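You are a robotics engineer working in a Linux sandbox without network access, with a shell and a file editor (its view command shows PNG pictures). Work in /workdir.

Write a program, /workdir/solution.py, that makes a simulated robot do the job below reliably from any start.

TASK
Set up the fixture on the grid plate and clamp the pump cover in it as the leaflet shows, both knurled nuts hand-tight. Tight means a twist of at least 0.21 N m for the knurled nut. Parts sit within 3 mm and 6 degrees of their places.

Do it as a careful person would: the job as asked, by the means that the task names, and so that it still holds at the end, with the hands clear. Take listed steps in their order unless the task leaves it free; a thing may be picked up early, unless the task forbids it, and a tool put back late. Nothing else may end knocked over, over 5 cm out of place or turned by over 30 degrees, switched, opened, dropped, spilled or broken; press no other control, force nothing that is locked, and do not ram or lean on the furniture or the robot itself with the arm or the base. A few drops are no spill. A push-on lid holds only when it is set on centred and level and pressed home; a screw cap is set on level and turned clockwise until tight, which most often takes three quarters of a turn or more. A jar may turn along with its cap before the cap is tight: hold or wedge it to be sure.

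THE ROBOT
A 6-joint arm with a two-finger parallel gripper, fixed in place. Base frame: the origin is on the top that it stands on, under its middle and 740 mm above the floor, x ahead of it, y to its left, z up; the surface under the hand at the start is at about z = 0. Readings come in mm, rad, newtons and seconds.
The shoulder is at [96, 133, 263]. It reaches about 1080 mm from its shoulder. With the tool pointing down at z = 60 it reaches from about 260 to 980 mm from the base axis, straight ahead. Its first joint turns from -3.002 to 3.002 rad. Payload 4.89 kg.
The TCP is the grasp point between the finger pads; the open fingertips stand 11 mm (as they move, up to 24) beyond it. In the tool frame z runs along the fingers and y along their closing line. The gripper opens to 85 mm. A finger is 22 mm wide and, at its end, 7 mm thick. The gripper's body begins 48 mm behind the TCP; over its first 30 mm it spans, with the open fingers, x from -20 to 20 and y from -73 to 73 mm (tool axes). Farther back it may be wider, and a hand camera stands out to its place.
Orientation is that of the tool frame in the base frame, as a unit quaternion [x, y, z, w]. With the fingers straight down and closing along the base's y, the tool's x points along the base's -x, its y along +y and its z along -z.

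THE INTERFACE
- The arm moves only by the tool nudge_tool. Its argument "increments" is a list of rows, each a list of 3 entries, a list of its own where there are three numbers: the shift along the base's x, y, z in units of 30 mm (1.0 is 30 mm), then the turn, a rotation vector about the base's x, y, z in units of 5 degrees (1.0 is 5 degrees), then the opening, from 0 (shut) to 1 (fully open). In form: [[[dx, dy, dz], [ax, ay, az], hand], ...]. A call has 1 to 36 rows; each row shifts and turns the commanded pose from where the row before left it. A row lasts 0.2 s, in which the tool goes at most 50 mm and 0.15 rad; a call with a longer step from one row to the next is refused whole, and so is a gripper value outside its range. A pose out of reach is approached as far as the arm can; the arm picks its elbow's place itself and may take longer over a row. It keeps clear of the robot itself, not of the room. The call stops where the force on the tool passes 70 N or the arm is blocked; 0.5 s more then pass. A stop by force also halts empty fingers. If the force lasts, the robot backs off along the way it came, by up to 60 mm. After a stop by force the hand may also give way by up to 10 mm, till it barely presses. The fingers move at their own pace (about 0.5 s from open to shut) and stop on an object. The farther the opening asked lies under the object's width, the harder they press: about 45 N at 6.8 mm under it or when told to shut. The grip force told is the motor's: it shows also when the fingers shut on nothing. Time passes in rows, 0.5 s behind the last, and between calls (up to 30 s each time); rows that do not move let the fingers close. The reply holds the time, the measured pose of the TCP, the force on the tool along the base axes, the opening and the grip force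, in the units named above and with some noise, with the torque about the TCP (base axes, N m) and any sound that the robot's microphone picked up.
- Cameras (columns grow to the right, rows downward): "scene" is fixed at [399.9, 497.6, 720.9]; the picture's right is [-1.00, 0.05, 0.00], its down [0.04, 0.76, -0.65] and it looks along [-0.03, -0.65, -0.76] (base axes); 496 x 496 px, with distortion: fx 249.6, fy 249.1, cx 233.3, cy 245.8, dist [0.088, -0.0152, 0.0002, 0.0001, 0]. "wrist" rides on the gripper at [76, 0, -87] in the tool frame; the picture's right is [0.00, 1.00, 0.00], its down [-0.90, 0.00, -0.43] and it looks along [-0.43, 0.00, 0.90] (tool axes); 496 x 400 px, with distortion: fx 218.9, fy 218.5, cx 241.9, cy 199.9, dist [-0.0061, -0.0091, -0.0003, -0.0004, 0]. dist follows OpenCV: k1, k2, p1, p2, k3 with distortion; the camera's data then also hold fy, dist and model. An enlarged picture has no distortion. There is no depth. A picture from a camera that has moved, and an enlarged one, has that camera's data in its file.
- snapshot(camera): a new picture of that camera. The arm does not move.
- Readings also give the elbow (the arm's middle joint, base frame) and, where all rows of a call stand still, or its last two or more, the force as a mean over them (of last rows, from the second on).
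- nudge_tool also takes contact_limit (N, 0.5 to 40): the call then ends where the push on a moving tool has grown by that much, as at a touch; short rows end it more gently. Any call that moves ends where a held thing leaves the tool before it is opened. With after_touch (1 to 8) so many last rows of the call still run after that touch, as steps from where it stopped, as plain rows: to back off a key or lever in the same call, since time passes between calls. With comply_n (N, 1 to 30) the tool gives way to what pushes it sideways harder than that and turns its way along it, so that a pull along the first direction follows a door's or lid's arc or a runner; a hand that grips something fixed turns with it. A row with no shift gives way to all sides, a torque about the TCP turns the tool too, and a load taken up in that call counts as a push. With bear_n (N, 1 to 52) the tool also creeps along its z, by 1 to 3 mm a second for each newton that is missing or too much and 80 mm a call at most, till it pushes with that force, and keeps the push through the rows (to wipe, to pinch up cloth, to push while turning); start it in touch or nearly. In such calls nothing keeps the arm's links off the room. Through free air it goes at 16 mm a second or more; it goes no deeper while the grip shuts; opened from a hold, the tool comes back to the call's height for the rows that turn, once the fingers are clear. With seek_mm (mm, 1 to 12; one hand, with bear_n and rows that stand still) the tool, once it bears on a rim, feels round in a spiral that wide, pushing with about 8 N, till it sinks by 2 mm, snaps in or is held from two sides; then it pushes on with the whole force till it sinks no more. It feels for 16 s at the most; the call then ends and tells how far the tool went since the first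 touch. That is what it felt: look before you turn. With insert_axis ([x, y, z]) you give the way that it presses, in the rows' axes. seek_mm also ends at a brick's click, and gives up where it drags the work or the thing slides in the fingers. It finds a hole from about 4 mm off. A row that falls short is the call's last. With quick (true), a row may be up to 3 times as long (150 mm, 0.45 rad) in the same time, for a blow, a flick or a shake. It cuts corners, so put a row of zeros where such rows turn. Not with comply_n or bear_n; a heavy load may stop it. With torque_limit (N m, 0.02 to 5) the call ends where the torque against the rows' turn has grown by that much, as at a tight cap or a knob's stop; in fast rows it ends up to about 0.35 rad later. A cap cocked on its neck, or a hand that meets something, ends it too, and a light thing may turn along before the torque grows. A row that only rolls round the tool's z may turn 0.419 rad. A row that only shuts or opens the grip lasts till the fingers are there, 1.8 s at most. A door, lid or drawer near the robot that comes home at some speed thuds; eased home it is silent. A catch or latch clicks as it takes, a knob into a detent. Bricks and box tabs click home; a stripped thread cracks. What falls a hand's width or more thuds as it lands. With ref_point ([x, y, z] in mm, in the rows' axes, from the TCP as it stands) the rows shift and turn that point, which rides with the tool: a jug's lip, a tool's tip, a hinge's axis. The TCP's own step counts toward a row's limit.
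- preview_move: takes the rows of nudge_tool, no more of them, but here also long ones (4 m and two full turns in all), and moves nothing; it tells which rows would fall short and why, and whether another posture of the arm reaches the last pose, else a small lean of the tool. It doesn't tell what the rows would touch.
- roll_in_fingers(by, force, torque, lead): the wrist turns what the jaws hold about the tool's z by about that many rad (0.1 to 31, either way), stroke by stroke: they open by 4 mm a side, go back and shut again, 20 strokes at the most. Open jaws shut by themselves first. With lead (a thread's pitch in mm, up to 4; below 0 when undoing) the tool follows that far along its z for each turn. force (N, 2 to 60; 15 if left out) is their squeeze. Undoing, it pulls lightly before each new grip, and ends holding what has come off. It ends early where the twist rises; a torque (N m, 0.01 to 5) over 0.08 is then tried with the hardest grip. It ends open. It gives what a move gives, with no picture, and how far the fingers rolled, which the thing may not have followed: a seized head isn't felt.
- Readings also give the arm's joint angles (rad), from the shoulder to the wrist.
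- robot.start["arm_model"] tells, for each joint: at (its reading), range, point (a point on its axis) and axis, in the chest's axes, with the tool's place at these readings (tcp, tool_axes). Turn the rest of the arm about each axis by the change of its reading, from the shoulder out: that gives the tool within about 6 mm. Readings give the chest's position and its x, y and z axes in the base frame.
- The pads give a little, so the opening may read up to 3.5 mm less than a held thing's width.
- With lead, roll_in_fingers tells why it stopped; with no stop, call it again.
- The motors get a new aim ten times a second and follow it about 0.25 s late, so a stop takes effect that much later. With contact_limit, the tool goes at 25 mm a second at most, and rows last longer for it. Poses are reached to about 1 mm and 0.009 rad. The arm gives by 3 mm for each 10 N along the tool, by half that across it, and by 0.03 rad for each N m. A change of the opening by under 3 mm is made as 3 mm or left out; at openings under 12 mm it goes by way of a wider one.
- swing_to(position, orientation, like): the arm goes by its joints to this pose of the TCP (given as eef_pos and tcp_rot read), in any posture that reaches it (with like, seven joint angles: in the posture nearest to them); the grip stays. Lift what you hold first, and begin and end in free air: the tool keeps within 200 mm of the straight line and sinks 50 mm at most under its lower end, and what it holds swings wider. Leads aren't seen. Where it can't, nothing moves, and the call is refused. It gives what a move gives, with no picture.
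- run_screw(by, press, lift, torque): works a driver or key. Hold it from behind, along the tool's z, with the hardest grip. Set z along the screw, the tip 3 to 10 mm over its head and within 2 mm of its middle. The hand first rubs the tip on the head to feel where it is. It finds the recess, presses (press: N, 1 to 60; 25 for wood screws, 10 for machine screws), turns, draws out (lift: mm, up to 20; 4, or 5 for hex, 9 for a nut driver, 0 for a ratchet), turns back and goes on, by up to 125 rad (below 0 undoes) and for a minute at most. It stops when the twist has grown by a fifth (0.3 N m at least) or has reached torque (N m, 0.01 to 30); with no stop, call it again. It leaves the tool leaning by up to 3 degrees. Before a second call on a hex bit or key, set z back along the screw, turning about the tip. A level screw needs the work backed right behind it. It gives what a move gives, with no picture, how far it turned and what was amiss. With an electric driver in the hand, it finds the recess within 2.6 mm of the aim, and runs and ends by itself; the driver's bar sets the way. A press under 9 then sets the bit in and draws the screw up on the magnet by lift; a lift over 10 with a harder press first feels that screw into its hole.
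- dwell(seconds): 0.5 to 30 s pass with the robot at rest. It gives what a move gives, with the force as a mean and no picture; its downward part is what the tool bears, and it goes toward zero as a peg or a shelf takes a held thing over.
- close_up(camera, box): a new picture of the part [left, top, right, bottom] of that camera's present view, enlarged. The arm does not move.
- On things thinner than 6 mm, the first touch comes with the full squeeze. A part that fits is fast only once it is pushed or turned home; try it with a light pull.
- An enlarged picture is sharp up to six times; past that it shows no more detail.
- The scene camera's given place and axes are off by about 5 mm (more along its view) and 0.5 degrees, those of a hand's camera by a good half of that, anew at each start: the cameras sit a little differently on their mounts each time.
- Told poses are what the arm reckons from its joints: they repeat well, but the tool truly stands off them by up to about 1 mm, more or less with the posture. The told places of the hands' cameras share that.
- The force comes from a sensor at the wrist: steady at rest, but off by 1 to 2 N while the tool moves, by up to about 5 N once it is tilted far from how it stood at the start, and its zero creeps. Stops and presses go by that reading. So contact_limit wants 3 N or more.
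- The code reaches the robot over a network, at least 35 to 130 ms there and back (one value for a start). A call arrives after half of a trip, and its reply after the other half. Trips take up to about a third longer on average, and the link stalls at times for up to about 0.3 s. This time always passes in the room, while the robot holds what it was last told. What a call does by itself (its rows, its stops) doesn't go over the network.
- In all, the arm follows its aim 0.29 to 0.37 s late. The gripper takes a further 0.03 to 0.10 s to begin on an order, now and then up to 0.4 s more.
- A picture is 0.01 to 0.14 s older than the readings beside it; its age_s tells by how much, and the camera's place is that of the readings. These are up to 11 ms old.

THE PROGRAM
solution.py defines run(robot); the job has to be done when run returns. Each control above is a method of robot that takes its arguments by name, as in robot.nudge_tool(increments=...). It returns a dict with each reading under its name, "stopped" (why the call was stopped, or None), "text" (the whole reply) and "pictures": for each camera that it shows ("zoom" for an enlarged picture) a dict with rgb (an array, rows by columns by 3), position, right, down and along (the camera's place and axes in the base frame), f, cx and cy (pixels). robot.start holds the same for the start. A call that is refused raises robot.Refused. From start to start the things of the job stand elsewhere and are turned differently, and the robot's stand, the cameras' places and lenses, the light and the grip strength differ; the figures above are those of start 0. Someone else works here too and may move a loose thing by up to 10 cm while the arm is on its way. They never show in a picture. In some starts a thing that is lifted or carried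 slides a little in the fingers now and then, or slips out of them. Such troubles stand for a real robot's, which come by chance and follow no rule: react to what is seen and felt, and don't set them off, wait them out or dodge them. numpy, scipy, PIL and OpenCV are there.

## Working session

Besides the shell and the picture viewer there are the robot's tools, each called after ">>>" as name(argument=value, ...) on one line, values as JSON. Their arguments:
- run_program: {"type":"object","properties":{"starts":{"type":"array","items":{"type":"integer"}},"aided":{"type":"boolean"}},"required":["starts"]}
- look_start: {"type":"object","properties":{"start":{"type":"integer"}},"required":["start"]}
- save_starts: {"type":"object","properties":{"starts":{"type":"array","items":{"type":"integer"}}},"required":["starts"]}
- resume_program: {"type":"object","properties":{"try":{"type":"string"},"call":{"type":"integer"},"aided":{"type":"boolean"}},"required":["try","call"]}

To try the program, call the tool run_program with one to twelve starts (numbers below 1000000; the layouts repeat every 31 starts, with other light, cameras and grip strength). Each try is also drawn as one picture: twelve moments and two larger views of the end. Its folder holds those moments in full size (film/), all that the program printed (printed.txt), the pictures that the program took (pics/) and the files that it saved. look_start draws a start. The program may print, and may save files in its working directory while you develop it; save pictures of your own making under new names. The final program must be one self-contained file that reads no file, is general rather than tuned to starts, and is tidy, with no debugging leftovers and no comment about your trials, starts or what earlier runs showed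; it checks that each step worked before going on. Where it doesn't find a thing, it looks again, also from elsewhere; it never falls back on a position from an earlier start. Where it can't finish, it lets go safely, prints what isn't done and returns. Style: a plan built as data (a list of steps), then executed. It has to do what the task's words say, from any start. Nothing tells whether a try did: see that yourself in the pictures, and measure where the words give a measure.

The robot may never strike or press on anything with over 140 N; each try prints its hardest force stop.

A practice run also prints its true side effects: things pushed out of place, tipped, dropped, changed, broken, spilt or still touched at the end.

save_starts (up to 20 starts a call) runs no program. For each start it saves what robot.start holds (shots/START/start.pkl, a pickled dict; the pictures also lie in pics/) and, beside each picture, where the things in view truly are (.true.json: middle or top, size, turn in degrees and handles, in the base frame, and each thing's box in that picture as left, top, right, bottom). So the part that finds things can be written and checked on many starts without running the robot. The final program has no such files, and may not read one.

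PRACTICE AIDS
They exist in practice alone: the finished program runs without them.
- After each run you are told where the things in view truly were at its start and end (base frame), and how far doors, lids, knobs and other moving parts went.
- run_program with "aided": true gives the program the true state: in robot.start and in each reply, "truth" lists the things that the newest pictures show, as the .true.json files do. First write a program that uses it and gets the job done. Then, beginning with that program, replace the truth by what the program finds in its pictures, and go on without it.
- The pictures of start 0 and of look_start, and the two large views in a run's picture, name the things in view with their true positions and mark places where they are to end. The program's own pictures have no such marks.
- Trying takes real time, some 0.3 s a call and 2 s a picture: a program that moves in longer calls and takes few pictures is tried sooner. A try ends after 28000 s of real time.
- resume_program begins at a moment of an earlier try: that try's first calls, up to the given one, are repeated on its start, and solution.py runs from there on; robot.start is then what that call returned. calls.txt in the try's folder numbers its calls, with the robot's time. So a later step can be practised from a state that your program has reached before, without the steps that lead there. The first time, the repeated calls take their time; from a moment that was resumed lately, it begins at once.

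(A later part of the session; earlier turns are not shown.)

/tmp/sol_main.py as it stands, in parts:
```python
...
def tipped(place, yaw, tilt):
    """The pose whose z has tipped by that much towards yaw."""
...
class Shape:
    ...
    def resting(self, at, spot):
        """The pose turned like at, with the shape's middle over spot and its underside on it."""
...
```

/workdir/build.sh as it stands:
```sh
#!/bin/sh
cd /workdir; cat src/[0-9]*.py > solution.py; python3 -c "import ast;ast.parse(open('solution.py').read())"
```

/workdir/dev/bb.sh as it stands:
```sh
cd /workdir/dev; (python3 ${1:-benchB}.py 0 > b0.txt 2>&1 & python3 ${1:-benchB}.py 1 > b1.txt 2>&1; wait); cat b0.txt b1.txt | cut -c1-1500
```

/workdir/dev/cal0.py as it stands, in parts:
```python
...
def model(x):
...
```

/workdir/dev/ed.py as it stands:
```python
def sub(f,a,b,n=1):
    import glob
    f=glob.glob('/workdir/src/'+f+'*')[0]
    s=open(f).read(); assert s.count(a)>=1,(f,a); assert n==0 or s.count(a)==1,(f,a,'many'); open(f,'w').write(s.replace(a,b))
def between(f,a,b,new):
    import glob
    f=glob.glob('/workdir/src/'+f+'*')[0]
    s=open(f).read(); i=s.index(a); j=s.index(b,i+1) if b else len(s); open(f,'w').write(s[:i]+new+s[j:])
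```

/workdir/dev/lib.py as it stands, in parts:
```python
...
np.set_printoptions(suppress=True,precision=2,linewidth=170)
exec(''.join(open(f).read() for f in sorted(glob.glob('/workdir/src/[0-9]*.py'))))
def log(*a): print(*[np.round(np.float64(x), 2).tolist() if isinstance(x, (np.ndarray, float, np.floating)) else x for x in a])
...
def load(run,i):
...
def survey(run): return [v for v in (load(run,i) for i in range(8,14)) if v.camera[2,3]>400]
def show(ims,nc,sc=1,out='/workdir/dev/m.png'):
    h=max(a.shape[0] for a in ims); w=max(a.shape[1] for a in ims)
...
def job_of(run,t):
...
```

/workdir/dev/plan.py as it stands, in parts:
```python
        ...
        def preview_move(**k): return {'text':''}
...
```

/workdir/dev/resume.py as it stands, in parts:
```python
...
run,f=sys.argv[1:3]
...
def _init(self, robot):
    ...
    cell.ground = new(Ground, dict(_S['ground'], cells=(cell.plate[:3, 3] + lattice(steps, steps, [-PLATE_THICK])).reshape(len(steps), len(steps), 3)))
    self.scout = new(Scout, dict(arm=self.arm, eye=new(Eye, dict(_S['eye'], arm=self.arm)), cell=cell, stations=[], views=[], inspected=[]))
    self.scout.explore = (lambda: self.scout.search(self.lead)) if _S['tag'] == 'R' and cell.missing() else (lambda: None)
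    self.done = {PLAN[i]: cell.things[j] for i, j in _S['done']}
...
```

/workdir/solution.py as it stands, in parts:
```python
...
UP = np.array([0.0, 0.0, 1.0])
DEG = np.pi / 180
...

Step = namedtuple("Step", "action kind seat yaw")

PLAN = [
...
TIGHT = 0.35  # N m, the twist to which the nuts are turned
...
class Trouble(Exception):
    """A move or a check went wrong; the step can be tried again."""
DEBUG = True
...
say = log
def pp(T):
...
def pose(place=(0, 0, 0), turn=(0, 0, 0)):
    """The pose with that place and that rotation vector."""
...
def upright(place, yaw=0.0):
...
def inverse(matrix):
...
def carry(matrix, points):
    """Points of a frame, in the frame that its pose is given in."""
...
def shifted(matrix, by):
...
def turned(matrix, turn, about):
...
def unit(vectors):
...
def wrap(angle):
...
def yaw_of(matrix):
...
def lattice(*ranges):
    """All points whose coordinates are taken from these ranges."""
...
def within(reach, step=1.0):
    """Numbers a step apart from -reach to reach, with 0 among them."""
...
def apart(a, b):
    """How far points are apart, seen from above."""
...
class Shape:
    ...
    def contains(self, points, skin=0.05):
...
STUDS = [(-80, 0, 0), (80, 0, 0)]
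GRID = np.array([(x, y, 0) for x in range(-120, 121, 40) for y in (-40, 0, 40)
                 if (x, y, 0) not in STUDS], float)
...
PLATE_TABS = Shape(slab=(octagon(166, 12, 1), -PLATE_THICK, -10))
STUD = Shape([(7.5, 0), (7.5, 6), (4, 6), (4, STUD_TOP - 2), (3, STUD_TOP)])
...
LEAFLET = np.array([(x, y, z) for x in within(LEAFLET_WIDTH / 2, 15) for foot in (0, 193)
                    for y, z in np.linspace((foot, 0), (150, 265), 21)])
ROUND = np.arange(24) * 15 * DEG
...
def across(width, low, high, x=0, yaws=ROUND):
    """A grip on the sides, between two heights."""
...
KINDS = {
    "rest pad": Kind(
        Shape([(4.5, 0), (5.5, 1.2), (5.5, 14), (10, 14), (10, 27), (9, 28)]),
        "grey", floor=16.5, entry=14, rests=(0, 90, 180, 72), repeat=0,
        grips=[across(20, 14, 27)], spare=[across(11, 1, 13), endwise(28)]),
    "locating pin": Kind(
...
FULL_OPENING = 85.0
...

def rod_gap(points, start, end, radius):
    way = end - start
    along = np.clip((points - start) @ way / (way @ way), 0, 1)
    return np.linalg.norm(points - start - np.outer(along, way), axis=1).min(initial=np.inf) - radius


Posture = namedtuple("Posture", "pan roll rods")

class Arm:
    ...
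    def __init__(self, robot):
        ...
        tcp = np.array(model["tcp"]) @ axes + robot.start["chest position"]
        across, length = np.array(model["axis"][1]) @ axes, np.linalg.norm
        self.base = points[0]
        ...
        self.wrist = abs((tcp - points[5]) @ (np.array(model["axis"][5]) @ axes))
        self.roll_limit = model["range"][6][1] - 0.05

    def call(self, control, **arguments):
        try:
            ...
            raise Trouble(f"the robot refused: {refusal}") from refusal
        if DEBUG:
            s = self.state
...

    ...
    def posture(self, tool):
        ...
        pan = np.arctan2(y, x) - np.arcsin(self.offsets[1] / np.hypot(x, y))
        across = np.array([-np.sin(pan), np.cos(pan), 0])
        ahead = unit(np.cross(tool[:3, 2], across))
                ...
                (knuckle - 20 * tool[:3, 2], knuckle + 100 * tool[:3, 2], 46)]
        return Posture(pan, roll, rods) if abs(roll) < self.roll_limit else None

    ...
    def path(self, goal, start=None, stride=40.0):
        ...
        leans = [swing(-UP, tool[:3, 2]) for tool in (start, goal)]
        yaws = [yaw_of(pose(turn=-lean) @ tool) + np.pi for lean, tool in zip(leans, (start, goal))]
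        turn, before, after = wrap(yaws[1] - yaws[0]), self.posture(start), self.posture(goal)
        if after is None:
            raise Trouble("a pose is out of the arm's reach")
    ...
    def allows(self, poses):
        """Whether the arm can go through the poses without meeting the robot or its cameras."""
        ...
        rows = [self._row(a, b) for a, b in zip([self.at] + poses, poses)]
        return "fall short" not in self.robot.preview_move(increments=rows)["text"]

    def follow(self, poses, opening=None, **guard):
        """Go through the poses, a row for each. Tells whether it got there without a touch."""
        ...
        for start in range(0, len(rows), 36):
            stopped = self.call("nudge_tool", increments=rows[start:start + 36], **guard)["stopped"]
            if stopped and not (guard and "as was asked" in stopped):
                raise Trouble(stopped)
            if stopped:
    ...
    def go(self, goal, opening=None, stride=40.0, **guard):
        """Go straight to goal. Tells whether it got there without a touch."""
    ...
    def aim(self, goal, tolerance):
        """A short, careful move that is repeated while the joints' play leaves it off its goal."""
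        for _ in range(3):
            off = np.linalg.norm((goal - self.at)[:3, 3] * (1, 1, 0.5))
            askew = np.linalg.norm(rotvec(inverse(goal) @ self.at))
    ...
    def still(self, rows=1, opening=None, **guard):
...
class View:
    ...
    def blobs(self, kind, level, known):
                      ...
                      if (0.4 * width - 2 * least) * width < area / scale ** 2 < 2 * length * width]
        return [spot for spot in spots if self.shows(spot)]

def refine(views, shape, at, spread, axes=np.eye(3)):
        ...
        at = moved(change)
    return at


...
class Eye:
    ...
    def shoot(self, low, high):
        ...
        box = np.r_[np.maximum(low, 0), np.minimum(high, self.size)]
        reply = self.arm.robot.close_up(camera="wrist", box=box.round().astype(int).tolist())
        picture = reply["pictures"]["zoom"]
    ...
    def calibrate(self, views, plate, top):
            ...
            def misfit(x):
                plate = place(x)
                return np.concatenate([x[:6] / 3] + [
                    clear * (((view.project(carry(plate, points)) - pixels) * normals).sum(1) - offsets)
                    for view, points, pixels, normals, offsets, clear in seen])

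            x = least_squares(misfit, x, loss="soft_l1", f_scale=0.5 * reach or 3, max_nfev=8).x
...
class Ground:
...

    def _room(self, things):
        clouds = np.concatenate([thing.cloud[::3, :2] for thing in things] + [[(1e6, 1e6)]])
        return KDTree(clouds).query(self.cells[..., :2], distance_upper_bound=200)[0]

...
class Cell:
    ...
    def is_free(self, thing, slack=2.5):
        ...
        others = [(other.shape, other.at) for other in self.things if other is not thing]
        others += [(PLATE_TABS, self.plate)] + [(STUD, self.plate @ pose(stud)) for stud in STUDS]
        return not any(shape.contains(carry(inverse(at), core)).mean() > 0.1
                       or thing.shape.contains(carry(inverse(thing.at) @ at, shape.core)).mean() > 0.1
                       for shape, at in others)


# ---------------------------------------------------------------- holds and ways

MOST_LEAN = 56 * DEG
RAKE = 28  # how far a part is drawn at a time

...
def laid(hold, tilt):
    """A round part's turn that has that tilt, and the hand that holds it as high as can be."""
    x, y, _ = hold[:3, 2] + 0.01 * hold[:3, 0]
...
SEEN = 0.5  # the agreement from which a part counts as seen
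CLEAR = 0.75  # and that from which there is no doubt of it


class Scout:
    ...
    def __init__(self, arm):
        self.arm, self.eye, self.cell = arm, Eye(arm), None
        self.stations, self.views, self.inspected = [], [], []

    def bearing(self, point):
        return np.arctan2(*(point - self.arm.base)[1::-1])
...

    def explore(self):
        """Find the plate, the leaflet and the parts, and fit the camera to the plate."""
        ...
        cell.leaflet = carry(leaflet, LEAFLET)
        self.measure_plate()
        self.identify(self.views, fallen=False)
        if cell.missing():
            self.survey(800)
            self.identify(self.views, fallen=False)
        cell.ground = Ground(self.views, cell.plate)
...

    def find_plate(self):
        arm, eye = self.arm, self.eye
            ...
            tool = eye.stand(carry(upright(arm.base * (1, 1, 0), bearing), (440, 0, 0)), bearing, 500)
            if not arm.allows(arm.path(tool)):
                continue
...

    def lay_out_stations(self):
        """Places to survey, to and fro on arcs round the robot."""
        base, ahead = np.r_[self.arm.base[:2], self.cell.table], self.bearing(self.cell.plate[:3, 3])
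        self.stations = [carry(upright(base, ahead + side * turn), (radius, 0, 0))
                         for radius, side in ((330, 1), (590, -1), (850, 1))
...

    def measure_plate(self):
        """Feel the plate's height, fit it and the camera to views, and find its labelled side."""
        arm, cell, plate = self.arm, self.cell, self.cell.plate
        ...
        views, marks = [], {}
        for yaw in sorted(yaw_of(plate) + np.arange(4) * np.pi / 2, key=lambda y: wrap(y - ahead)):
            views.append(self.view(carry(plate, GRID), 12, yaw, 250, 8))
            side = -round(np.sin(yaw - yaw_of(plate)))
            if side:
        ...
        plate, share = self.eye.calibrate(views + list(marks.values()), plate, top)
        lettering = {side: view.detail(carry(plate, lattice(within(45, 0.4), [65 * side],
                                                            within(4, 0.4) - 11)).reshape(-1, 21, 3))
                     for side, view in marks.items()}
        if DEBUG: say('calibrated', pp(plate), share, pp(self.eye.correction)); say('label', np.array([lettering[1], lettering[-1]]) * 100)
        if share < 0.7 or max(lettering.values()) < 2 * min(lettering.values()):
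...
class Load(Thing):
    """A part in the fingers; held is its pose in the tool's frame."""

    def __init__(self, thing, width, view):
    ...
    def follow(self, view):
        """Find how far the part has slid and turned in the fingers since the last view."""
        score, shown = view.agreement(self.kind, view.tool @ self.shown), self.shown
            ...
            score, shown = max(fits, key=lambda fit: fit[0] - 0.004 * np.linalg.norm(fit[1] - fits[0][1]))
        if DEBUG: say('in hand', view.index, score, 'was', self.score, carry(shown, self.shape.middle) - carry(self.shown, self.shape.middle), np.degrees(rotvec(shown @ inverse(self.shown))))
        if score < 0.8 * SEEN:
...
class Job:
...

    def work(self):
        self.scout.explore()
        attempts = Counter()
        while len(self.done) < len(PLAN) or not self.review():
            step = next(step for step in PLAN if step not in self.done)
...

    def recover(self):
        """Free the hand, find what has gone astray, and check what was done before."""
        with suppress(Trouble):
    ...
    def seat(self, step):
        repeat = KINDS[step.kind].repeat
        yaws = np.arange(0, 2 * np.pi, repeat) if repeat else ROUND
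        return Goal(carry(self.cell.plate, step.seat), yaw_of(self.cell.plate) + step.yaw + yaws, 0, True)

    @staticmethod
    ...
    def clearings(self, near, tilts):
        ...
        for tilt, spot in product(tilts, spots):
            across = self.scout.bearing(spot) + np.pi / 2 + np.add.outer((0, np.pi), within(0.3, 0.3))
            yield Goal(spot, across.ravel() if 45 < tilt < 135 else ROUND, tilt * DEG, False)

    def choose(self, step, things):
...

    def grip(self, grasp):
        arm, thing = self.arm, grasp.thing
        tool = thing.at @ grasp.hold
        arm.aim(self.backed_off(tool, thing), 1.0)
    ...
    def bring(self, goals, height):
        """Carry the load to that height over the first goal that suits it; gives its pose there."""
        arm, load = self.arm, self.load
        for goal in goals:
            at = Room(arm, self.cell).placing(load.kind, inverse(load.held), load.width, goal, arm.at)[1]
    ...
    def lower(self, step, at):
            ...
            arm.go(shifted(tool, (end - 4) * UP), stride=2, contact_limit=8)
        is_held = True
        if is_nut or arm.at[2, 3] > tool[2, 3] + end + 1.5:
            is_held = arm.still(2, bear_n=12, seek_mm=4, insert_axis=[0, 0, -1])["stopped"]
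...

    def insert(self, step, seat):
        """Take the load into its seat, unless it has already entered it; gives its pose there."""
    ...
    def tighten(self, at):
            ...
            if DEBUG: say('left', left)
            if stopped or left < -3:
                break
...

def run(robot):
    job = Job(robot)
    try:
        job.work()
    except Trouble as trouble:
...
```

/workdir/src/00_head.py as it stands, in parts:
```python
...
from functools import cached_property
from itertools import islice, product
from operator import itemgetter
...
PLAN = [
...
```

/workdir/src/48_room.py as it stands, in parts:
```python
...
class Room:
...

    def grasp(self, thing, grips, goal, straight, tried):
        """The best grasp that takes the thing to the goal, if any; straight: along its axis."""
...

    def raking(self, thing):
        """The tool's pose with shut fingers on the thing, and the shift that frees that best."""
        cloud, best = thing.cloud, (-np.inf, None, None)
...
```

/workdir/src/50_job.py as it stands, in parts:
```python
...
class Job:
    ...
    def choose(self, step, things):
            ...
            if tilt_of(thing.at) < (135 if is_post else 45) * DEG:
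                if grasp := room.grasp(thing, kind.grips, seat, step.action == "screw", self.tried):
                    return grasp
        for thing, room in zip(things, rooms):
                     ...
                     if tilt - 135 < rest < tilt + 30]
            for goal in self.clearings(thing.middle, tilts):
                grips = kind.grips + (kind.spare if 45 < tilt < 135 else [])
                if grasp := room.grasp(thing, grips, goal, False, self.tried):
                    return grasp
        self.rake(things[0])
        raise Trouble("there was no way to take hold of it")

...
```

```bash
cd /workdir && cat > /tmp/e.py <<'EOF'
import sys; sys.path.insert(0,'/workdir/dev')
from ed import *
sub('48','''    def raking(self, thing):
''','''    def stopovers(self, thing, goals, seat):
        """The goals, with only those yaws from which a lying thing could go on to its seat."""
        for goal in goals:
            poses = [thing.shape.resting(tipped((0, 0, 0), yaw, goal.tilt), goal.place)
                     for yaw in goal.yaws]
            onward = [bool(self.grasp(Thing(thing.name, at), thing.kind.grips, seat))
                      for at in poses]
            if any(onward):
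                yield goal._replace(yaws=goal.yaws[onward])

    def raking(self, thing):
''')
sub('48','def grasp(self, thing, grips, goal, straight, tried):','def grasp(self, thing, grips, goal, tried=(), straight=False):')
sub('50','''                if grasp := room.grasp(thing, kind.grips, seat, step.action == "screw", self.tried):
''','''                if grasp := room.grasp(thing, kind.grips, seat, self.tried, step.action == "screw"):
''')
sub('50','''            for goal in self.clearings(thing.middle, tilts):
                grips = kind.grips + (kind.spare if 45 < tilt < 135 else [])
                if grasp := room.grasp(thing, grips, goal, False, self.tried):
''','''            grips = kind.grips + (kind.spare if 45 < tilt < 135 else [])
            goals = list(self.clearings(thing.middle, tilts))
            for goal in chain(room.stopovers(thing, goals, seat) if is_post else [], goals):
                if grasp := room.grasp(thing, grips, goal, self.tried):
''')
sub('00','from itertools import islice, product','from itertools import chain, islice, product')
EOF
python3 /tmp/e.py; sh build.sh
cat > /tmp/t.py <<'EOF'
import sys,time; sys.path.insert(0,'/workdir/dev')
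from lib import *
import shutil
shutil.copy('/workdir/runs/035_start36/ground.pkl','/workdir/runs/036_start36/ground.pkl')
for T in (371.9,406,441):
    j=job_of('036_start36',T)
    t=[t for t in j.cell.things if t.name=='heel post' and t not in j.done.values()][0]
    step=[s for s in PLAN if s not in j.done][0]
    room=Room(j.arm,j.cell,t); goals=list(j.clearings(t.middle,[90]))
    t0=time.time()
    print([(g.place,np.degrees(g.yaws)) for g in goals][0], [g.place for g in goals])
    for g in room.stopovers(t,goals,j.seat(step)): print('  ok',g.place,np.degrees(g.yaws),time.time()-t0)
    t0=time.time(); g=j.choose(step,[t]); print('choose',time.time()-t0,g.merit,g.goal.place,np.degrees(g.goal.yaws))
EOF
python3 /tmp/t.py
```

```text
(array([ 527.96, -454.64,   -0.54]), array([ 28.64,  45.83,  63.02, 208.64, 225.83, 243.02])) [array([ 527.96, -454.64,   -0.54]), array([ 583.96, -274.64,   -0.54]), array([623.96, 253.36,  -0.54])]
  ok [ 527.96 -454.64   -0.54] [ 28.64 208.64 225.83 243.02] 0.5889110565185547
  ok [ 583.96 -274.64   -0.54] [45.15] 1.800159215927124
  ok [623.96 253.36  -0.54] [ 97.   114.19 131.38 277.   294.19 311.38] 2.278073310852051
choose 3.4555516242980957 6.719458060223121 [ 527.96 -454.64   -0.54] [ 28.64 208.64 225.83 243.02]
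(array([ 443.96, -482.64,   -0.54]), array([ 21.32,  38.5 ,  55.69, 201.32, 218.5 , 235.69])) [array([ 443.96, -482.64,   -0.54]), array([ 643.96, -442.64,   -0.54]), array([ 583.96, -274.64,   -0.54])]
  ok [ 443.96 -482.64   -0.54] [218.5  235.69] 0.530128002166748
  ok [ 643.96 -442.64   -0.54] [ 35.65  52.84  70.03 232.84 250.03] 0.9735839366912842
  ok [ 583.96 -274.64   -0.54] [45.15] 1.8131697177886963
choose 3.056408166885376 31.349344881077368 [ 643.96 -442.64   -0.54] [ 35.65  52.84  70.03 232.84 250.03]
(array([ 559.96, -462.64,   -0.54]), array([ 30.03,  47.22,  64.41, 210.03, 227.22, 244.41])) [array([ 559.96, -462.64,   -0.54]), array([ 583.96, -274.64,   -0.54]), array([407.96, 249.36,  -0.54])]
  ok [ 559.96 -462.64   -0.54] [ 30.03  47.22 210.03 227.22 244.41] 0.4075007438659668
  ok [ 583.96 -274.64   -0.54] [45.15] 1.2365853786468506
  ok [407.96 249.36  -0.54] [108.44 125.63 142.82 288.44 305.63 322.82] 1.677154302597046
choose 1.3327372074127197 22.258086159859452 [ 559.96 -462.64   -0.54] [ 30.03  47.22 210.03 227.22 244.41]
```

```bash
cd /workdir && sh build.sh; python3 dev/resume.py 036_start36 $(basename runs/036_start36/stateA_00974*.pkl); cat >> solution.py <<'EOF'

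_work = Job.work
def _w(self):
    _work(self)
    for step in PLAN[-3:-1]:
        thing = self.done[step]
        grasp = Room(self.arm, self.cell, thing).grasp(thing, thing.kind.grips, self.seat(step), (), True)
        self.approach(grasp); self.grip(grasp)
        def yaw():
            self.scout.eye.look(thing.cloud, 8)
            return min((t for t in self.scout.eye.truth if t['name'] == thing.name), key=lambda t: apart(t['centre'], thing.middle))['yaw']
        print('nut', step.seat, 'yaw', yaw())
        self.arm.still(3, 0)
        for k in range(14):
            s = self.arm.call('nudge_tool', increments=[[[0, 0, 0], [0, 0, -0.2], 0]] * 2 + [[[0, 0, 0], [0, 0, 0], 0]] * 2)
            print('  ', k, s['ft_torque'][2], yaw() if k % 2 else '', end=';')
            if abs(s['ft_torque'][2]) > 0.5: break
        print()
        self.cell.things.append(self.release(thing.at))
Job.work = _w
EOF
```

```text
call 521
```

>>> resume_program(try="036_start36", call=521, aided=true)

```text
start 36: the program ran to its end; ended at 1069 s after 87 calls; force stops 0; side effects: none; picture: runs/037_start36/film.png
truly, at the start (base frame, mm): rest pad middle [533.0, -221.0, 14.0], turned 22.0 degrees; rest pad middle [806.0, -15.0, 14.0], turned 6.0 degrees; locating pin middle [667.0, 92.0, 20.0], turned 13.0 degrees; locating pin middle [657.0, -298.0, 20.0], turned 139.0 degrees; heel post middle [821.0, -200.0, 26.0], turned 173.0 degrees; heel post middle [789.0, -243.0, 26.0], turned 34.0 degrees; datum ball middle [578.0, -352.0, 25.0], turned -26.0 degrees; pump cover middle [343.0, 84.0, 17.0], turned 43.0 degrees; clamp strap middle [448.0, 110.0, 6.0], turned 134.0 degrees; clamp strap middle [524.0, 162.0, 6.0], turned -4.0 degrees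; knurled nut middle [710.0, 149.0, 9.0], turned -57.0 degrees; knurled nut middle [867.0, -62.0, 9.0], turned -139.0 degrees; leaflet middle [314.0, -226.0, 133.0], turned 131.0 degrees
truly, at the end (base frame, mm): locating pin middle [544.0, -106.0, 28.0], turned 145.0 degrees; heel post middle [516.0, -21.0, 34.0], turned 138.0 degrees; datum ball middle [544.0, 7.0, 33.0], turned 26.0 degrees; pump cover middle [601.0, -106.0, 53.0], turned -45.0 degrees; clamp strap middle [662.0, -167.0, 56.0], turned -45.0 degrees; thick washer middle [544.0, -49.0, 65.0], turned 132.0 degrees; clamp strap middle [540.0, -46.0, 56.0], turned 135.0 degrees; thick washer middle [657.0, -163.0, 65.0], turned 115.0 degrees; knurled nut middle [544.0, -50.0, 77.0], turned -82.0 degrees; knurled nut middle [658.0, -163.0, 77.0], turned -141.0 degrees; leaflet middle [314.0, -226.0, 133.0], turned 131.0 degrees
nut (-80, 0, 46) yaw -141.0
   0 0.28 ;   1 0.23 -141.0;   2 0.24 ;   3 0.19 -141.0;   4 0.18 ;   5 0.14 -141.0;   6 0.13 ;   7 0.09 -141.0;   8 0.07 ;   9 0.05 -141.0;   10 -0.02 ;   11 -0.08 -141.0;   12 -0.01 ;   13 0.3 -141.0;
nut (80, 0, 46) yaw -81.0
   0 0.22 ;   1 0.3 -81.0;   2 0.25 ;   3 0.34 -81.0;   4 0.28 ;   5 0.28 -82.0;   6 0.28 ;   7 0.27 -82.0;   8 0.28 ;   9 0.03 -82.0;   10 0.12 ;   11 0.08 -82.0;   12 0.15 ;   13 0.12 -82.0;
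The fixture is set up and the cover is clamped.
```

```bash
cd /workdir && grep -n -A7 "seek_mm" runs/029_start11/log.txt | cut -c1-330 | head -24; grep -h "roll_in" runs/035*/log.txt | grep -v "rose to the torque" | grep -o "fingers rolled: [0-9.]*" | sort | uniq -c;  grep -h "roll_in" runs/035*/log.txt | grep "rose to the torque" | grep -o "fingers rolled: [0-9.]*" | cut -d' ' -f3 | tr '\n' ' '; grep -h "^left" runs/035*/log.txt | tr '\n' ' '
```

```text
657:      > {'bear_n': 12, 'seek_mm': 4, 'insert_axis': [0, 0, -1]} 808.8 [657.2, -162.2, 103.1] [0.7, 0.5, 0.8] 30.4 stopped in row 2: it sank and bears again, or is held from two sides ['mean force: [-0.3, 0.54, 7.13]', 'the tool went since the first touch: [-0.1, 0.2, -0.3]']
658-depth [-0.13, 0.23, 7.72] end 7.5
659-      roll_in_fingers {'by': 31, 'force': 20, 'torque': 0.35, 'lead': 1.25} 874.6 [657.0, -162.7, 99.7] [0.5, 0.6, -0.6] 45.6  ['mean force: [0.66, 0.71, -0.43]', 'fingers rolled: 17.977', 'strokes: 7']
660-left 4.32
661-      roll_in_fingers {'by': 31, 'force': 20, 'torque': 0.35, 'lead': 1.25} 939.5 [657.6, -162.5, 96.5] [1.0, 1.0, -0.9] 45.6  ['mean force: [0.9, 0.84, -0.76]', 'fingers rolled: 15.708', 'strokes: 6']
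662-left 1.12
663-      roll_in_fingers {'by': 31, 'force': 20, 'torque': 0.35, 'lead': 1.25} 1004.7 [658.0, -162.4, 91.1] [0.4, -0.1, -0.6] 46.4  ['mean force: [0.48, 0.0, -0.55]', 'heard: thud, thud, thud, thud', 'fingers rolled: 15.708', 'strokes: 7']
664-left -4.28
      1 fingers rolled: 15.533
      9 fingers rolled: 15.708
      2 fingers rolled: 16.406
      1 fingers rolled: 16.581
      1 fingers rolled: 16.755
      1 fingers rolled: 17.104
      1 fingers rolled: 17.279
      1 fingers rolled: 17.628
      1 fingers rolled: 18.326
      1 fingers rolled: 18.675
      1 fingers rolled: 19.373
2.601 5.044 4.014 5.358 5.76 5.76 3.473 3.543 5.341 4.887 left 3.18 left -0.92 left -2.03 left 2.35 left -0.64 left -2.85 left 5.0 left 2.2 left 1.5 left 3.79 left 1.39 left 0.19 left 4.53 left 0.63 left -2.17 left 5.25 left 1.05 left -0.85 left 1.95 left -1.85 left -3.05 left 2.19 left -1.21 left -1.91 left 1.72 left -0.68 left -2.08 left 4.6 left 1.49 left 0.29 
```

```bash
cd /workdir && for d in runs/0{23,29,32,35}*; do echo $(basename $d) $(grep -h "^grid" $d/log.txt | cut -d' ' -f2) L$(grep -h "^leaflet" $d/log.txt | awk '{print $NF}') C$(grep -h "^calibrated" $d/log.txt | sed 's/.*\] \([0-9.]*\) \[.*/\1/') $(grep -h "^label" $d/log.txt | cut -c7-) $(grep -h "mem" $d/log.txt | tail -1); done; grep -v DEBUG solution.py | awk 'length>100' | grep -v "^_S" | wc -l
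```

```text
023_start3 0.89 L1.0 C0.99 [0.36, 21.29]
023_start5 0.84 L0.84 C0.99 [0.75, 20.97]
023_start6 0.91 L1.0 C0.99 [0.34, 20.92]
023_start7 0.92 L1.0 C0.99 [0.32, 20.19]
023_start8 0.87 L1.0 C0.99 [0.4, 22.8]
023_start9 0.85 L1.0 C0.98 [1.11, 23.13]
029_start10 0.92 L1.0 C0.99 [0.3, 19.86]
029_start11 0.82 L1.0 C0.99 [0.86, 21.76]
029_start12 0.89 L1.0 C0.99 [21.14, 0.32]
029_start13 0.92 L1.0 C0.99 [0.3, 18.91]
029_start14 0.85 L1.0 C0.98 [0.82, 20.31]
029_start15 0.85 L1.0 C0.99 [0.46, 21.55]
032_start31 0.9 L1.0 C0.99 [0.4, 21.88] mem 457 cpu 45.02
032_start33 0.85 L1.0 C0.99 [0.3, 21.23] mem 460 cpu 43.4
032_start35 0.9 L0.97 C0.99 [0.35, 22.84] mem 467 cpu 40.31
032_start37 0.9 L1.0 C0.99 [0.43, 21.37] mem 507 cpu 43.94
032_start39 0.89 L1.0 C0.99 [0.25, 21.66] mem 463 cpu 45.59
032_start41 0.86 L1.0 C0.99 [0.74, 21.16] mem 514 cpu 35.71
035_start34 0.83 L1.0 C0.99 [0.75, 22.22] mem 320 cpu 253.32
035_start36 0.91 L0.88 C0.99 [0.42, 20.38] mem 344 cpu 97.57
035_start38 0.87 L1.0 C0.99 [0.58, 21.55] mem 340 cpu 94.75
035_start39 0.89 L1.0 C0.99 [0.26, 21.76] mem 341 cpu 92.4
035_start42 0.8 L1.0 C0.99 [0.92, 23.88] mem 387 cpu 59.82
035_start64 0.85 L1.0 C0.99 [0.5, 21.32] mem 335 cpu 47.12
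33
```

```bash
cd /workdir && cp -r src src_bak_$(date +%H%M) && cat > /tmp/e.py <<'EOF'
import sys; sys.path.insert(0,'/workdir/dev')
from ed import *
# head
sub('00',''']


TIGHT''',''']

TIGHT''')
sub('00','''Step = namedtuple("Step", "action kind seat yaw")
''','''# seat and yaw: where the part ends up, in the plate's frame.
Step = namedtuple("Step", "action kind seat yaw")
''')
# arm
sub('30','''    return np.linalg.norm(points - start - np.outer(along, way), axis=1).min(initial=np.inf) - radius


Posture''','''    distances = np.linalg.norm(points - start - np.outer(along, way), axis=1)
    return distances.min(initial=np.inf) - radius


# pan and roll: the first and the last joint; rods: (start, end, radius) round the links.
Posture''')
sub('30','''def rod_gap(points, start, end, radius):
''','''def rod_gap(points, start, end, radius):
    """The least distance of the points from a rod with round ends."""
''')
between('30','''        across, length = np.array(model''','''        self.roll_limit''','''        directions = np.array(model["axis"]) @ axes
        self.base = points[0]
        self.offsets = (points[[3, 5]] - self.base) @ directions[1]
        self.upper = np.linalg.norm(np.cross(points[3] - points[1], directions[1]))
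        self.fore = np.linalg.norm(points[4] - points[3])
        self.reach = (tcp - points[5]) @ directions[6]
        self.wrist = abs((tcp - points[5]) @ directions[5])
''')
between('30','''    def call(self''','''        if DEBUG:''','''    def ask(self, control, **arguments):
        try:
            return getattr(self.robot, control)(**arguments)
        except self.robot.Refused as refusal:
            raise Trouble(f"the robot refused: {refusal}") from refusal

    def call(self, control, **arguments):
        """Use a control that moves the arm, and keep the readings that it gives."""
        self.state = self.ask(control, **arguments)
''')
between('30','''        across = np.array([-np.sin(pan)''','''        return Posture(pan''','''        left = np.array([-np.sin(pan), np.cos(pan), 0])
        ahead = unit(np.cross(tool[:3, 2], left))
        wrist = knuckle - self.wrist * ahead
        fore_end = wrist - (self.offsets[1] - self.offsets[0]) * left
        shoulder = self.base + self.offsets[0] * left
        span = np.linalg.norm(fore_end - shoulder)
        if not 170 < span < self.upper + self.fore - 8:
            return None
        along = (span ** 2 + self.upper ** 2 - self.fore ** 2) / (2 * span)
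        way = (fore_end - shoulder) / span
        elbow = shoulder + along * way + np.sqrt(self.upper ** 2 - along ** 2) * np.cross(way, left)
        roll = np.arctan2(ahead @ tool[:3, 1], -ahead @ tool[:3, 0])
        rods = [(elbow, fore_end, 44), (fore_end - 22 * left, wrist, 46),
                (wrist - 20 * ahead, knuckle, 46),
                (knuckle - 20 * tool[:3, 2], knuckle + 100 * tool[:3, 2], 46)]
''')
sub('30','''        yaws = [yaw_of(pose(turn=-lean) @ tool) + np.pi for lean, tool in zip(leans, (start, goal))]
''','''        yaws = [yaw_of(pose(turn=-lean) @ tool) + np.pi
                for lean, tool in zip(leans, (start, goal))]
''')
sub('30','self.robot.preview_move(increments=rows)','self.ask("preview_move", increments=rows)')
sub('30','''            stopped = self.call("nudge_tool", increments=rows[start:start + 36], **guard)["stopped"]
''','''            self.call("nudge_tool", increments=rows[start:start + 36], **guard)
            stopped = self.state["stopped"]
''')
sub('30','''"""A short, careful move that is repeated while the joints' play leaves it off its goal."""''','''"""A short, careful move, repeated while the joints' play leaves it off its goal."""''')
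sub('40','self.arm.robot.close_up(camera="wrist", box=','self.arm.ask("close_up", camera="wrist", box=')
# scout
between('50','''    def explore(self):''','''        self.measure_plate()''','''    def explore(self, aside):
        """Find the plate, the leaflet and the parts, and fit the camera to the plate.

        aside: by how much the places to look from are turned.
        """
        self.cell, self.eye.correction = None, np.eye(4)
        self.cell = cell = Cell(self.find_plate(aside))
        self.lay_out_stations(aside)
        for reach, enough in ((500, 0.75), (800, 0.55)):
            self.survey(reach)
            leaflet, share = Ground(self.views, cell.plate).leaflet()
            if DEBUG: say('leaflet', pp(leaflet), share)
            if share > enough:
                break
        else:
            raise Trouble("the leaflet was not found")
        cell.leaflet = carry(leaflet, LEAFLET)
''')
sub('50','self.measure_plate()','self.measure_plate(aside)')
between('50','''    def find_plate(self):''','''            if not arm.allows(arm.path(tool))''','''    def find_plate(self, aside):
        """The plate's rough pose, but for a half turn, from views high over the table."""
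        arm, eye = self.arm, self.eye
        arm.go(shifted(arm.at, UP * max(400 - arm.at[2, 3], 1)), FULL_OPENING)
        for bearing in np.radians([-15, -65, 35, -115, 85]) + aside:
            spot = carry(upright(arm.base * (1, 1, 0), bearing), (440, 0, 0))
            tool = eye.stand(spot, bearing, 500)
''')
between('50','''    def lay_out_stations(self):''','''        self.stations = [carry''','''    def lay_out_stations(self, aside):
        """Places to survey, to and fro on arcs round the robot."""
        base = np.r_[self.arm.base[:2], self.cell.table]
        ahead = self.bearing(self.cell.plate[:3, 3]) + aside
''')
sub('50','''        if cell.missing():
            self.lay_out_stations()
''','''        if cell.missing():
            self.lay_out_stations(next(self.asides))
''')
sub('50','''        self.stations, self.views, self.inspected = [], [], []
''','''        self.stations, self.views, self.inspected = [], [], []
        self.asides = cycle(ASIDES)
''')
sub('50','''CLEAR = 0.75  # and that from which there is no doubt of it
''','''CLEAR = 0.75  # and that from which there is no doubt of it
ASIDES = (0, 0.15, -0.15)  # each new survey is turned by the next of these
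''')
sub('00','import chain, islice','import chain, cycle, islice')
sub('50','def measure_plate(self):','def measure_plate(self, aside):')
sub('50','''"""Feel the plate's height, fit it and the camera to views, and find its labelled side."""''','''"""Feel the plate's height, fit it and the camera to views, and find its front."""''')
sub('50','''        for yaw in sorted(yaw_of(plate) + np.arange(4) * np.pi / 2, key=lambda y: wrap(y - ahead)):
            views.append(self.view(carry(plate, GRID), 12, yaw, 250, 8))
''','''        yaws = yaw_of(plate) + aside + np.arange(4) * np.pi / 2
        for yaw in sorted(yaws, key=lambda yaw: wrap(yaw - ahead)):
            views.append(self.view(carry(plate, GRID), 12, yaw, 250, 8))
''')
between('50','''        lettering = {side''','''        if DEBUG: say('calibrated''','''        band = lattice(within(45, 0.4), [65], within(4, 0.4) - 11).reshape(-1, 21, 3)
        lettering = {side: view.detail(carry(plate, band * (1, side, 1)))
                     for side, view in marks.items()}
''')
sub('50','''        self.scout.explore()
        attempts = Counter()
''','''        self.prepare()
        attempts = Counter()
''')
sub('50','''    def recover(self):
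''','''    def prepare(self):
        for aside in ASIDES:
            try:
                return self.scout.explore(aside)
            except Trouble as trouble:
                print(f"Looking round: {trouble}")
        raise Trouble("the workplace could not be made out")

    def recover(self):
''')
sub('50','''            across = self.scout.bearing(spot) + np.pi / 2 + np.add.outer((0, np.pi), within(0.3, 0.3))
            yield Goal(spot, across.ravel() if 45 < tilt < 135 else ROUND, tilt * DEG, False)
''','''            crosswise = np.add.outer((np.pi / 2, -np.pi / 2), within(0.3, 0.3)).ravel()
            yaws = self.scout.bearing(spot) + crosswise if 45 < tilt < 135 else ROUND
            yield Goal(spot, yaws, tilt * DEG, False)
''')
sub('50','is_post','has_shank',0)
between('50','''        is_held = True
''','''    def insert(self''','''        felt = ""
        if is_nut or arm.at[2, 3] > tool[2, 3] + end + 1.5:
            felt = arm.still(2, bear_n=12, seek_mm=4, insert_axis=[0, 0, -1])["stopped"] or ""
        if DEBUG: say('depth', (arm.at - tool)[:3, 3], 'end', end)
        above = arm.at[2, 3] - tool[2, 3] - end
        return above < 1.5 and (not is_nut or above > -3.5 and "sank" in felt)

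''')
sub('50','if stopped or left < -3:','if stopped or left < -5.5:')
sub('48','''"""A round part's turn that has that tilt, and the hand that holds it as high as can be."""''','''"""The turn that gives a part that tilt, rolled so that the hand is as upright as can be."""''')
sub('50','''def run(robot):
    job = Job(robot)
''','''def run(robot):
    """Do the job, or as much of it as can be done, and end with the hand clear."""
    job = Job(robot)
''')
sub('50','''    def work(self):
''','''    def work(self):
        """Try the first step that is not done, till all are done and seen to be so."""
''')
EOF
python3 /tmp/e.py; sed -i 's/self.scout.explore = (lambda: self.scout.search(self.lead))/self.prepare = (lambda: self.scout.search(self.lead))/; s/inspected=\[\]))/inspected=[], asides=cycle(ASIDES)))/' dev/resume.py
cat > final.sh <<'EOF'
#!/bin/sh
cd /workdir; python3 - <<'PY'
import glob,re,ast
s=''.join(open(f).read() for f in sorted(glob.glob('src/[0-9]*.py')) if '05_' not in f)
s=re.sub(r'^( *)if DEBUG:\n(\1 +.*\n)+','',s,flags=re.M)
s=re.sub(r'^ *if DEBUG: .*\n','',s,flags=re.M)
ast.parse(s); assert 'DEBUG' not in s
open('solution.py','w').write(s.rstrip()+'\n')
PY
EOF
sh final.sh; awk 'length>100 {print NR": "$0}' solution.py
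```

```text
710:         return np.median(np.abs(cv2.GaussianBlur(face, (0, 0), 1.5) - cv2.GaussianBlur(face, (0, 0), 6)))
731:             _, _, stats, centres = cv2.connectedComponentsWithStats((solid > least).astype(np.uint8))
732:             spots += [self.ground(centre, level) for (*_, area), centre in zip(stats[1:], centres[1:])
742:     spread, change, centre, start = np.array(spread, float), np.zeros(6), carry(at, shape.middle), at
760:             weight = clear ** 2 / (1 + ((offsets - slopes @ step) / (0.6 * reach)) ** 2) / reach ** 2
861:                     clear * (((view.project(carry(plate, points)) - pixels) * normals).sum(1) - offsets)
958:         merit = (np.minimum(np.minimum(room, self._room(things)), 100) - 0.08 * apart(self.cells, near)
1080:                        or thing.shape.contains(carry(inverse(thing.at) @ at, shape.core)).mean() > 0.1
1153:             lowest = min(lowest, carry(tool @ load.held, load.shape.cloud)[:, 2].min() - self.cell.table)
1524:         score, at = seek([view], self.kind, [view.tool @ held for held in guesses], shifts, spread, axes)
1532:             guesses = [shifted(turned(shown @ upright((0, 0, 0), spin), (0, pitch, 0), grip), sag * UP)
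1536:             score, shown = max(fits, key=lambda fit: fit[0] - 0.004 * np.linalg.norm(fit[1] - fits[0][1]))
1630:         return Goal(carry(self.cell.plate, step.seat), yaw_of(self.cell.plate) + step.yaw + yaws, 0, True)
1724:             at = Room(arm, self.cell).placing(load.kind, inverse(load.held), load.width, goal, arm.at)[1]
1735:         slid, turn = load.follow(self.scout.eye.look(carry(arm.at @ load.held, load.shape.cloud), 12))
1819:                     arm.go(shifted(arm.at, (self.cell.table - arm.at[2, 3]) * UP), stride=4, contact_limit=5)
```

```bash
cd /workdir && cat > /tmp/e.py <<'EOF'
import sys; sys.path.insert(0,'/workdir/dev')
from ed import *
sub('40','''        return np.median(np.abs(cv2.GaussianBlur(face, (0, 0), 1.5) - cv2.GaussianBlur(face, (0, 0), 6)))
''','''        fine, broad = (cv2.GaussianBlur(face, (0, 0), sigma) for sigma in (1.5, 6))
        return np.median(np.abs(fine - broad))
''')
between('40','''            _, _, stats, centres = cv2''','''        return [spot for spot in spots if self.shows''','''            *_, stats, centres = cv2.connectedComponentsWithStats((solid > least).astype(np.uint8))
            areas = stats[1:, cv2.CC_STAT_AREA] / scale ** 2
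            spots += [self.ground(centre, level) for area, centre in zip(areas, centres[1:])
                      if (0.4 * width - 2 * least) * width < area < 2 * length * width]
''')
sub('40','''    spread, change, centre, start = np.array(spread, float), np.zeros(6), carry(at, shape.middle), at
''','''    start, centre = at, carry(at, shape.middle)
    spread, change = np.array(spread, float), np.zeros(6)
''')
sub('40','''            weight = clear ** 2 / (1 + ((offsets - slopes @ step) / (0.6 * reach)) ** 2) / reach ** 2
''','''            misfit = (offsets - slopes @ step) / (0.6 * reach)
            weight = (clear / reach) ** 2 / (1 + misfit ** 2)
''')
sub('40','''                return np.concatenate([x[:6] / 3] + [
                    clear * (((view.project(carry(plate, points)) - pixels) * normals).sum(1) - offsets)
                    for view, points, pixels, normals, offsets, clear in seen])
''','''                errors = [x[:6] / 3]
                for view, points, pixels, normals, offsets, clear in seen:
                    moved = view.project(carry(plate, points)) - pixels
                    errors.append(clear * ((moved * normals).sum(1) - offsets))
                return np.concatenate(errors)
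''')
between('40','''        merit = (np.minimum(np.minimum(room''','''        for _ in range(3):
            if merit.max()''','''        room = np.minimum(room, self._room(things))
        merit = (np.minimum(room, 100) - 0.08 * apart(self.cells, near)
                 - 0.3 * np.maximum(np.abs(apart(self.cells, base) - 520) - 100, 0))
        merit[room < 45] = -np.inf
''')
sub('40','''    def _room(self, things):
''','''    def _room(self, things):
        """How far each cell is from the nearest of the things."""
''')
between('45','''        others += [(PLATE_TABS''','''# ----''' if False else None,'''        others += [(PLATE_TABS, self.plate)] + [(STUD, self.plate @ pose(stud)) for stud in STUDS]
        for shape, at in others:
            inside = shape.contains(carry(inverse(at), core))
            around = thing.shape.contains(carry(inverse(thing.at) @ at, shape.core))
            if max(inside.mean(), around.mean()) > 0.1:
                return False
        return True


''')
sub('48','''            lowest = min(lowest, carry(tool @ load.held, load.shape.cloud)[:, 2].min() - self.cell.table)
''','''            underside = carry(tool @ load.held, load.shape.cloud)[:, 2].min()
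            lowest = min(lowest, underside - self.cell.table)
''')
sub('50','''        score, at = seek([view], self.kind, [view.tool @ held for held in guesses], shifts, spread, axes)
''','''        guesses = [view.tool @ held for held in guesses]
        score, at = seek([view], self.kind, guesses, shifts, spread, axes)
''')
between('50','''            guesses = [shifted(turned(shown''','''        if DEBUG: say('in hand''','''            spins = within(12, 4) * DEG if self.kind.repeat else [0]
            guesses = [shifted(turned(shown @ pose(turn=spin * UP), (0, pitch, 0), grip), sag * UP)
                       for sag, pitch, spin in product((0, 8, 16), within(16, 8) * DEG, spins)]
            fits = [(score + 0.05, shown), self._fit(view, [shown], 2), self._fit(view, guesses, 4)]
            merits = [fit - 0.004 * np.linalg.norm(held - shown) for fit, held in fits]
            score, shown = fits[np.argmax(merits)]
''')
sub('50','''        repeat = KINDS[step.kind].repeat
        yaws = np.arange(0, 2 * np.pi, repeat) if repeat else ROUND
        return Goal(carry(self.cell.plate, step.seat), yaw_of(self.cell.plate) + step.yaw + yaws, 0, True)
''','''        repeat, plate = KINDS[step.kind].repeat, self.cell.plate
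        yaws = np.arange(0, 2 * np.pi, repeat) if repeat else ROUND
        return Goal(carry(plate, step.seat), yaw_of(plate) + step.yaw + yaws, 0, True)
''')
between('50','''        arm, load = self.arm, self.load
        for goal in goals:''','''                return at
        raise Trouble("there is no room''','''        load, hold, room = self.load, inverse(self.load.held), Room(self.arm, self.cell)
        for goal in goals:
            _, at = room.placing(load.kind, hold, load.width, goal, self.arm.at)
            if at is not None and self.scout.travel(shifted(at @ hold, height * UP), load=load):
''')
sub('50','''        slid, turn = load.follow(self.scout.eye.look(carry(arm.at @ load.held, load.shape.cloud), 12))
''','''        view = self.scout.eye.look(carry(arm.at @ load.held, load.shape.cloud), 12)
        slid, turn = load.follow(view)
''')
sub('50','''                    arm.go(shifted(arm.at, (self.cell.table - arm.at[2, 3]) * UP), stride=4, contact_limit=5)
''','''                    below = shifted(arm.at, (self.cell.table - arm.at[2, 3]) * UP)
                    arm.go(below, stride=4, contact_limit=5)
''')
sub('50','''    """A part in the fingers; held is its pose in the tool's frame."""
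''','''    """A part in the fingers.

    held is its pose in the tool's frame, and shown the pose that fits the pictures of it there.
    """
''')
sub('50','''    def grip(self, grasp):
''','''    def grip(self, grasp):
        """Close the fingers on the thing, and check that they hold it."""
''')
sub('50','''"""Find how far the part has slid and turned in the fingers since the last view."""''','''"""Find and give how far the part has slid and turned since the last view."""''')
EOF
python3 /tmp/e.py; sh final.sh; awk 'length>100 {print NR": "$0}' solution.py; wc -l solution.py
python3 - <<'EOF'
# poor man's lint: unused and undefined names
import ast,builtins,re
s=open('/workdir/solution.py').read(); t=ast.parse(s)
loads={n.id for n in ast.walk(t) if isinstance(n,ast.Name) and isinstance(n.ctx,ast.Load)}
stores={n.id for n in ast.walk(t) if isinstance(n,ast.Name) and not isinstance(n.ctx,ast.Load)}|{a.arg for a in ast.walk(t) if isinstance(a,ast.arg)}|{n.name for n in ast.walk(t) if isinstance(n,(ast.FunctionDef,ast.ClassDef,ast.ExceptHandler)) and n.name}|{(a.asname or a.name) for n in ast.walk(t) if isinstance(n,(ast.Import,ast.ImportFrom)) for a in n.names}
attrs={n.attr for n in ast.walk(t) if isinstance(n,ast.Attribute) and isinstance(n.ctx,ast.Load)}
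print('undefined',loads-stores-set(dir(builtins))); print('unused',stores-loads-attrs)
print('attr unused',{n.attr for n in ast.walk(t) if isinstance(n,ast.Attribute) and isinstance(n.ctx,ast.Store)}-attrs)
for f in ast.walk(t):
    if isinstance(f,ast.FunctionDef):
        st={n.id for n in ast.walk(f) if isinstance(n,ast.Name) and isinstance(n.ctx,ast.Store)}|{a.arg for a in f.args.args}
        ld={n.id for n in ast.walk(f) if isinstance(n,ast.Name) and isinstance(n.ctx,ast.Load)}
        if st-ld-{'_','self'}: print(f.name,st-ld-{'_','self'})
print(re.findall(r'truth|open\(|pickle',s))
EOF
sh build.sh; sh dev/bb.sh 2>&1 | tail -4 | cut -c1-200
```

```text
1883 solution.py
undefined set()
unused {'_', 'run'}
attr unused set()
[]
10 115 ball z9 t93 -> 0.64 e0.9 t93 | 14 73  pin z10 t90 -> 0.66 e1.0 t90 | 
pos 23 0.828 neg [0.46, 0.48, 0.48, 0.5, 0.51, 0.52] 265
NEG 11 222  pad 0.85 | 
pos 23 0.85 neg [0.46, 0.47, 0.47, 0.48, 0.49, 0.85] 225
```

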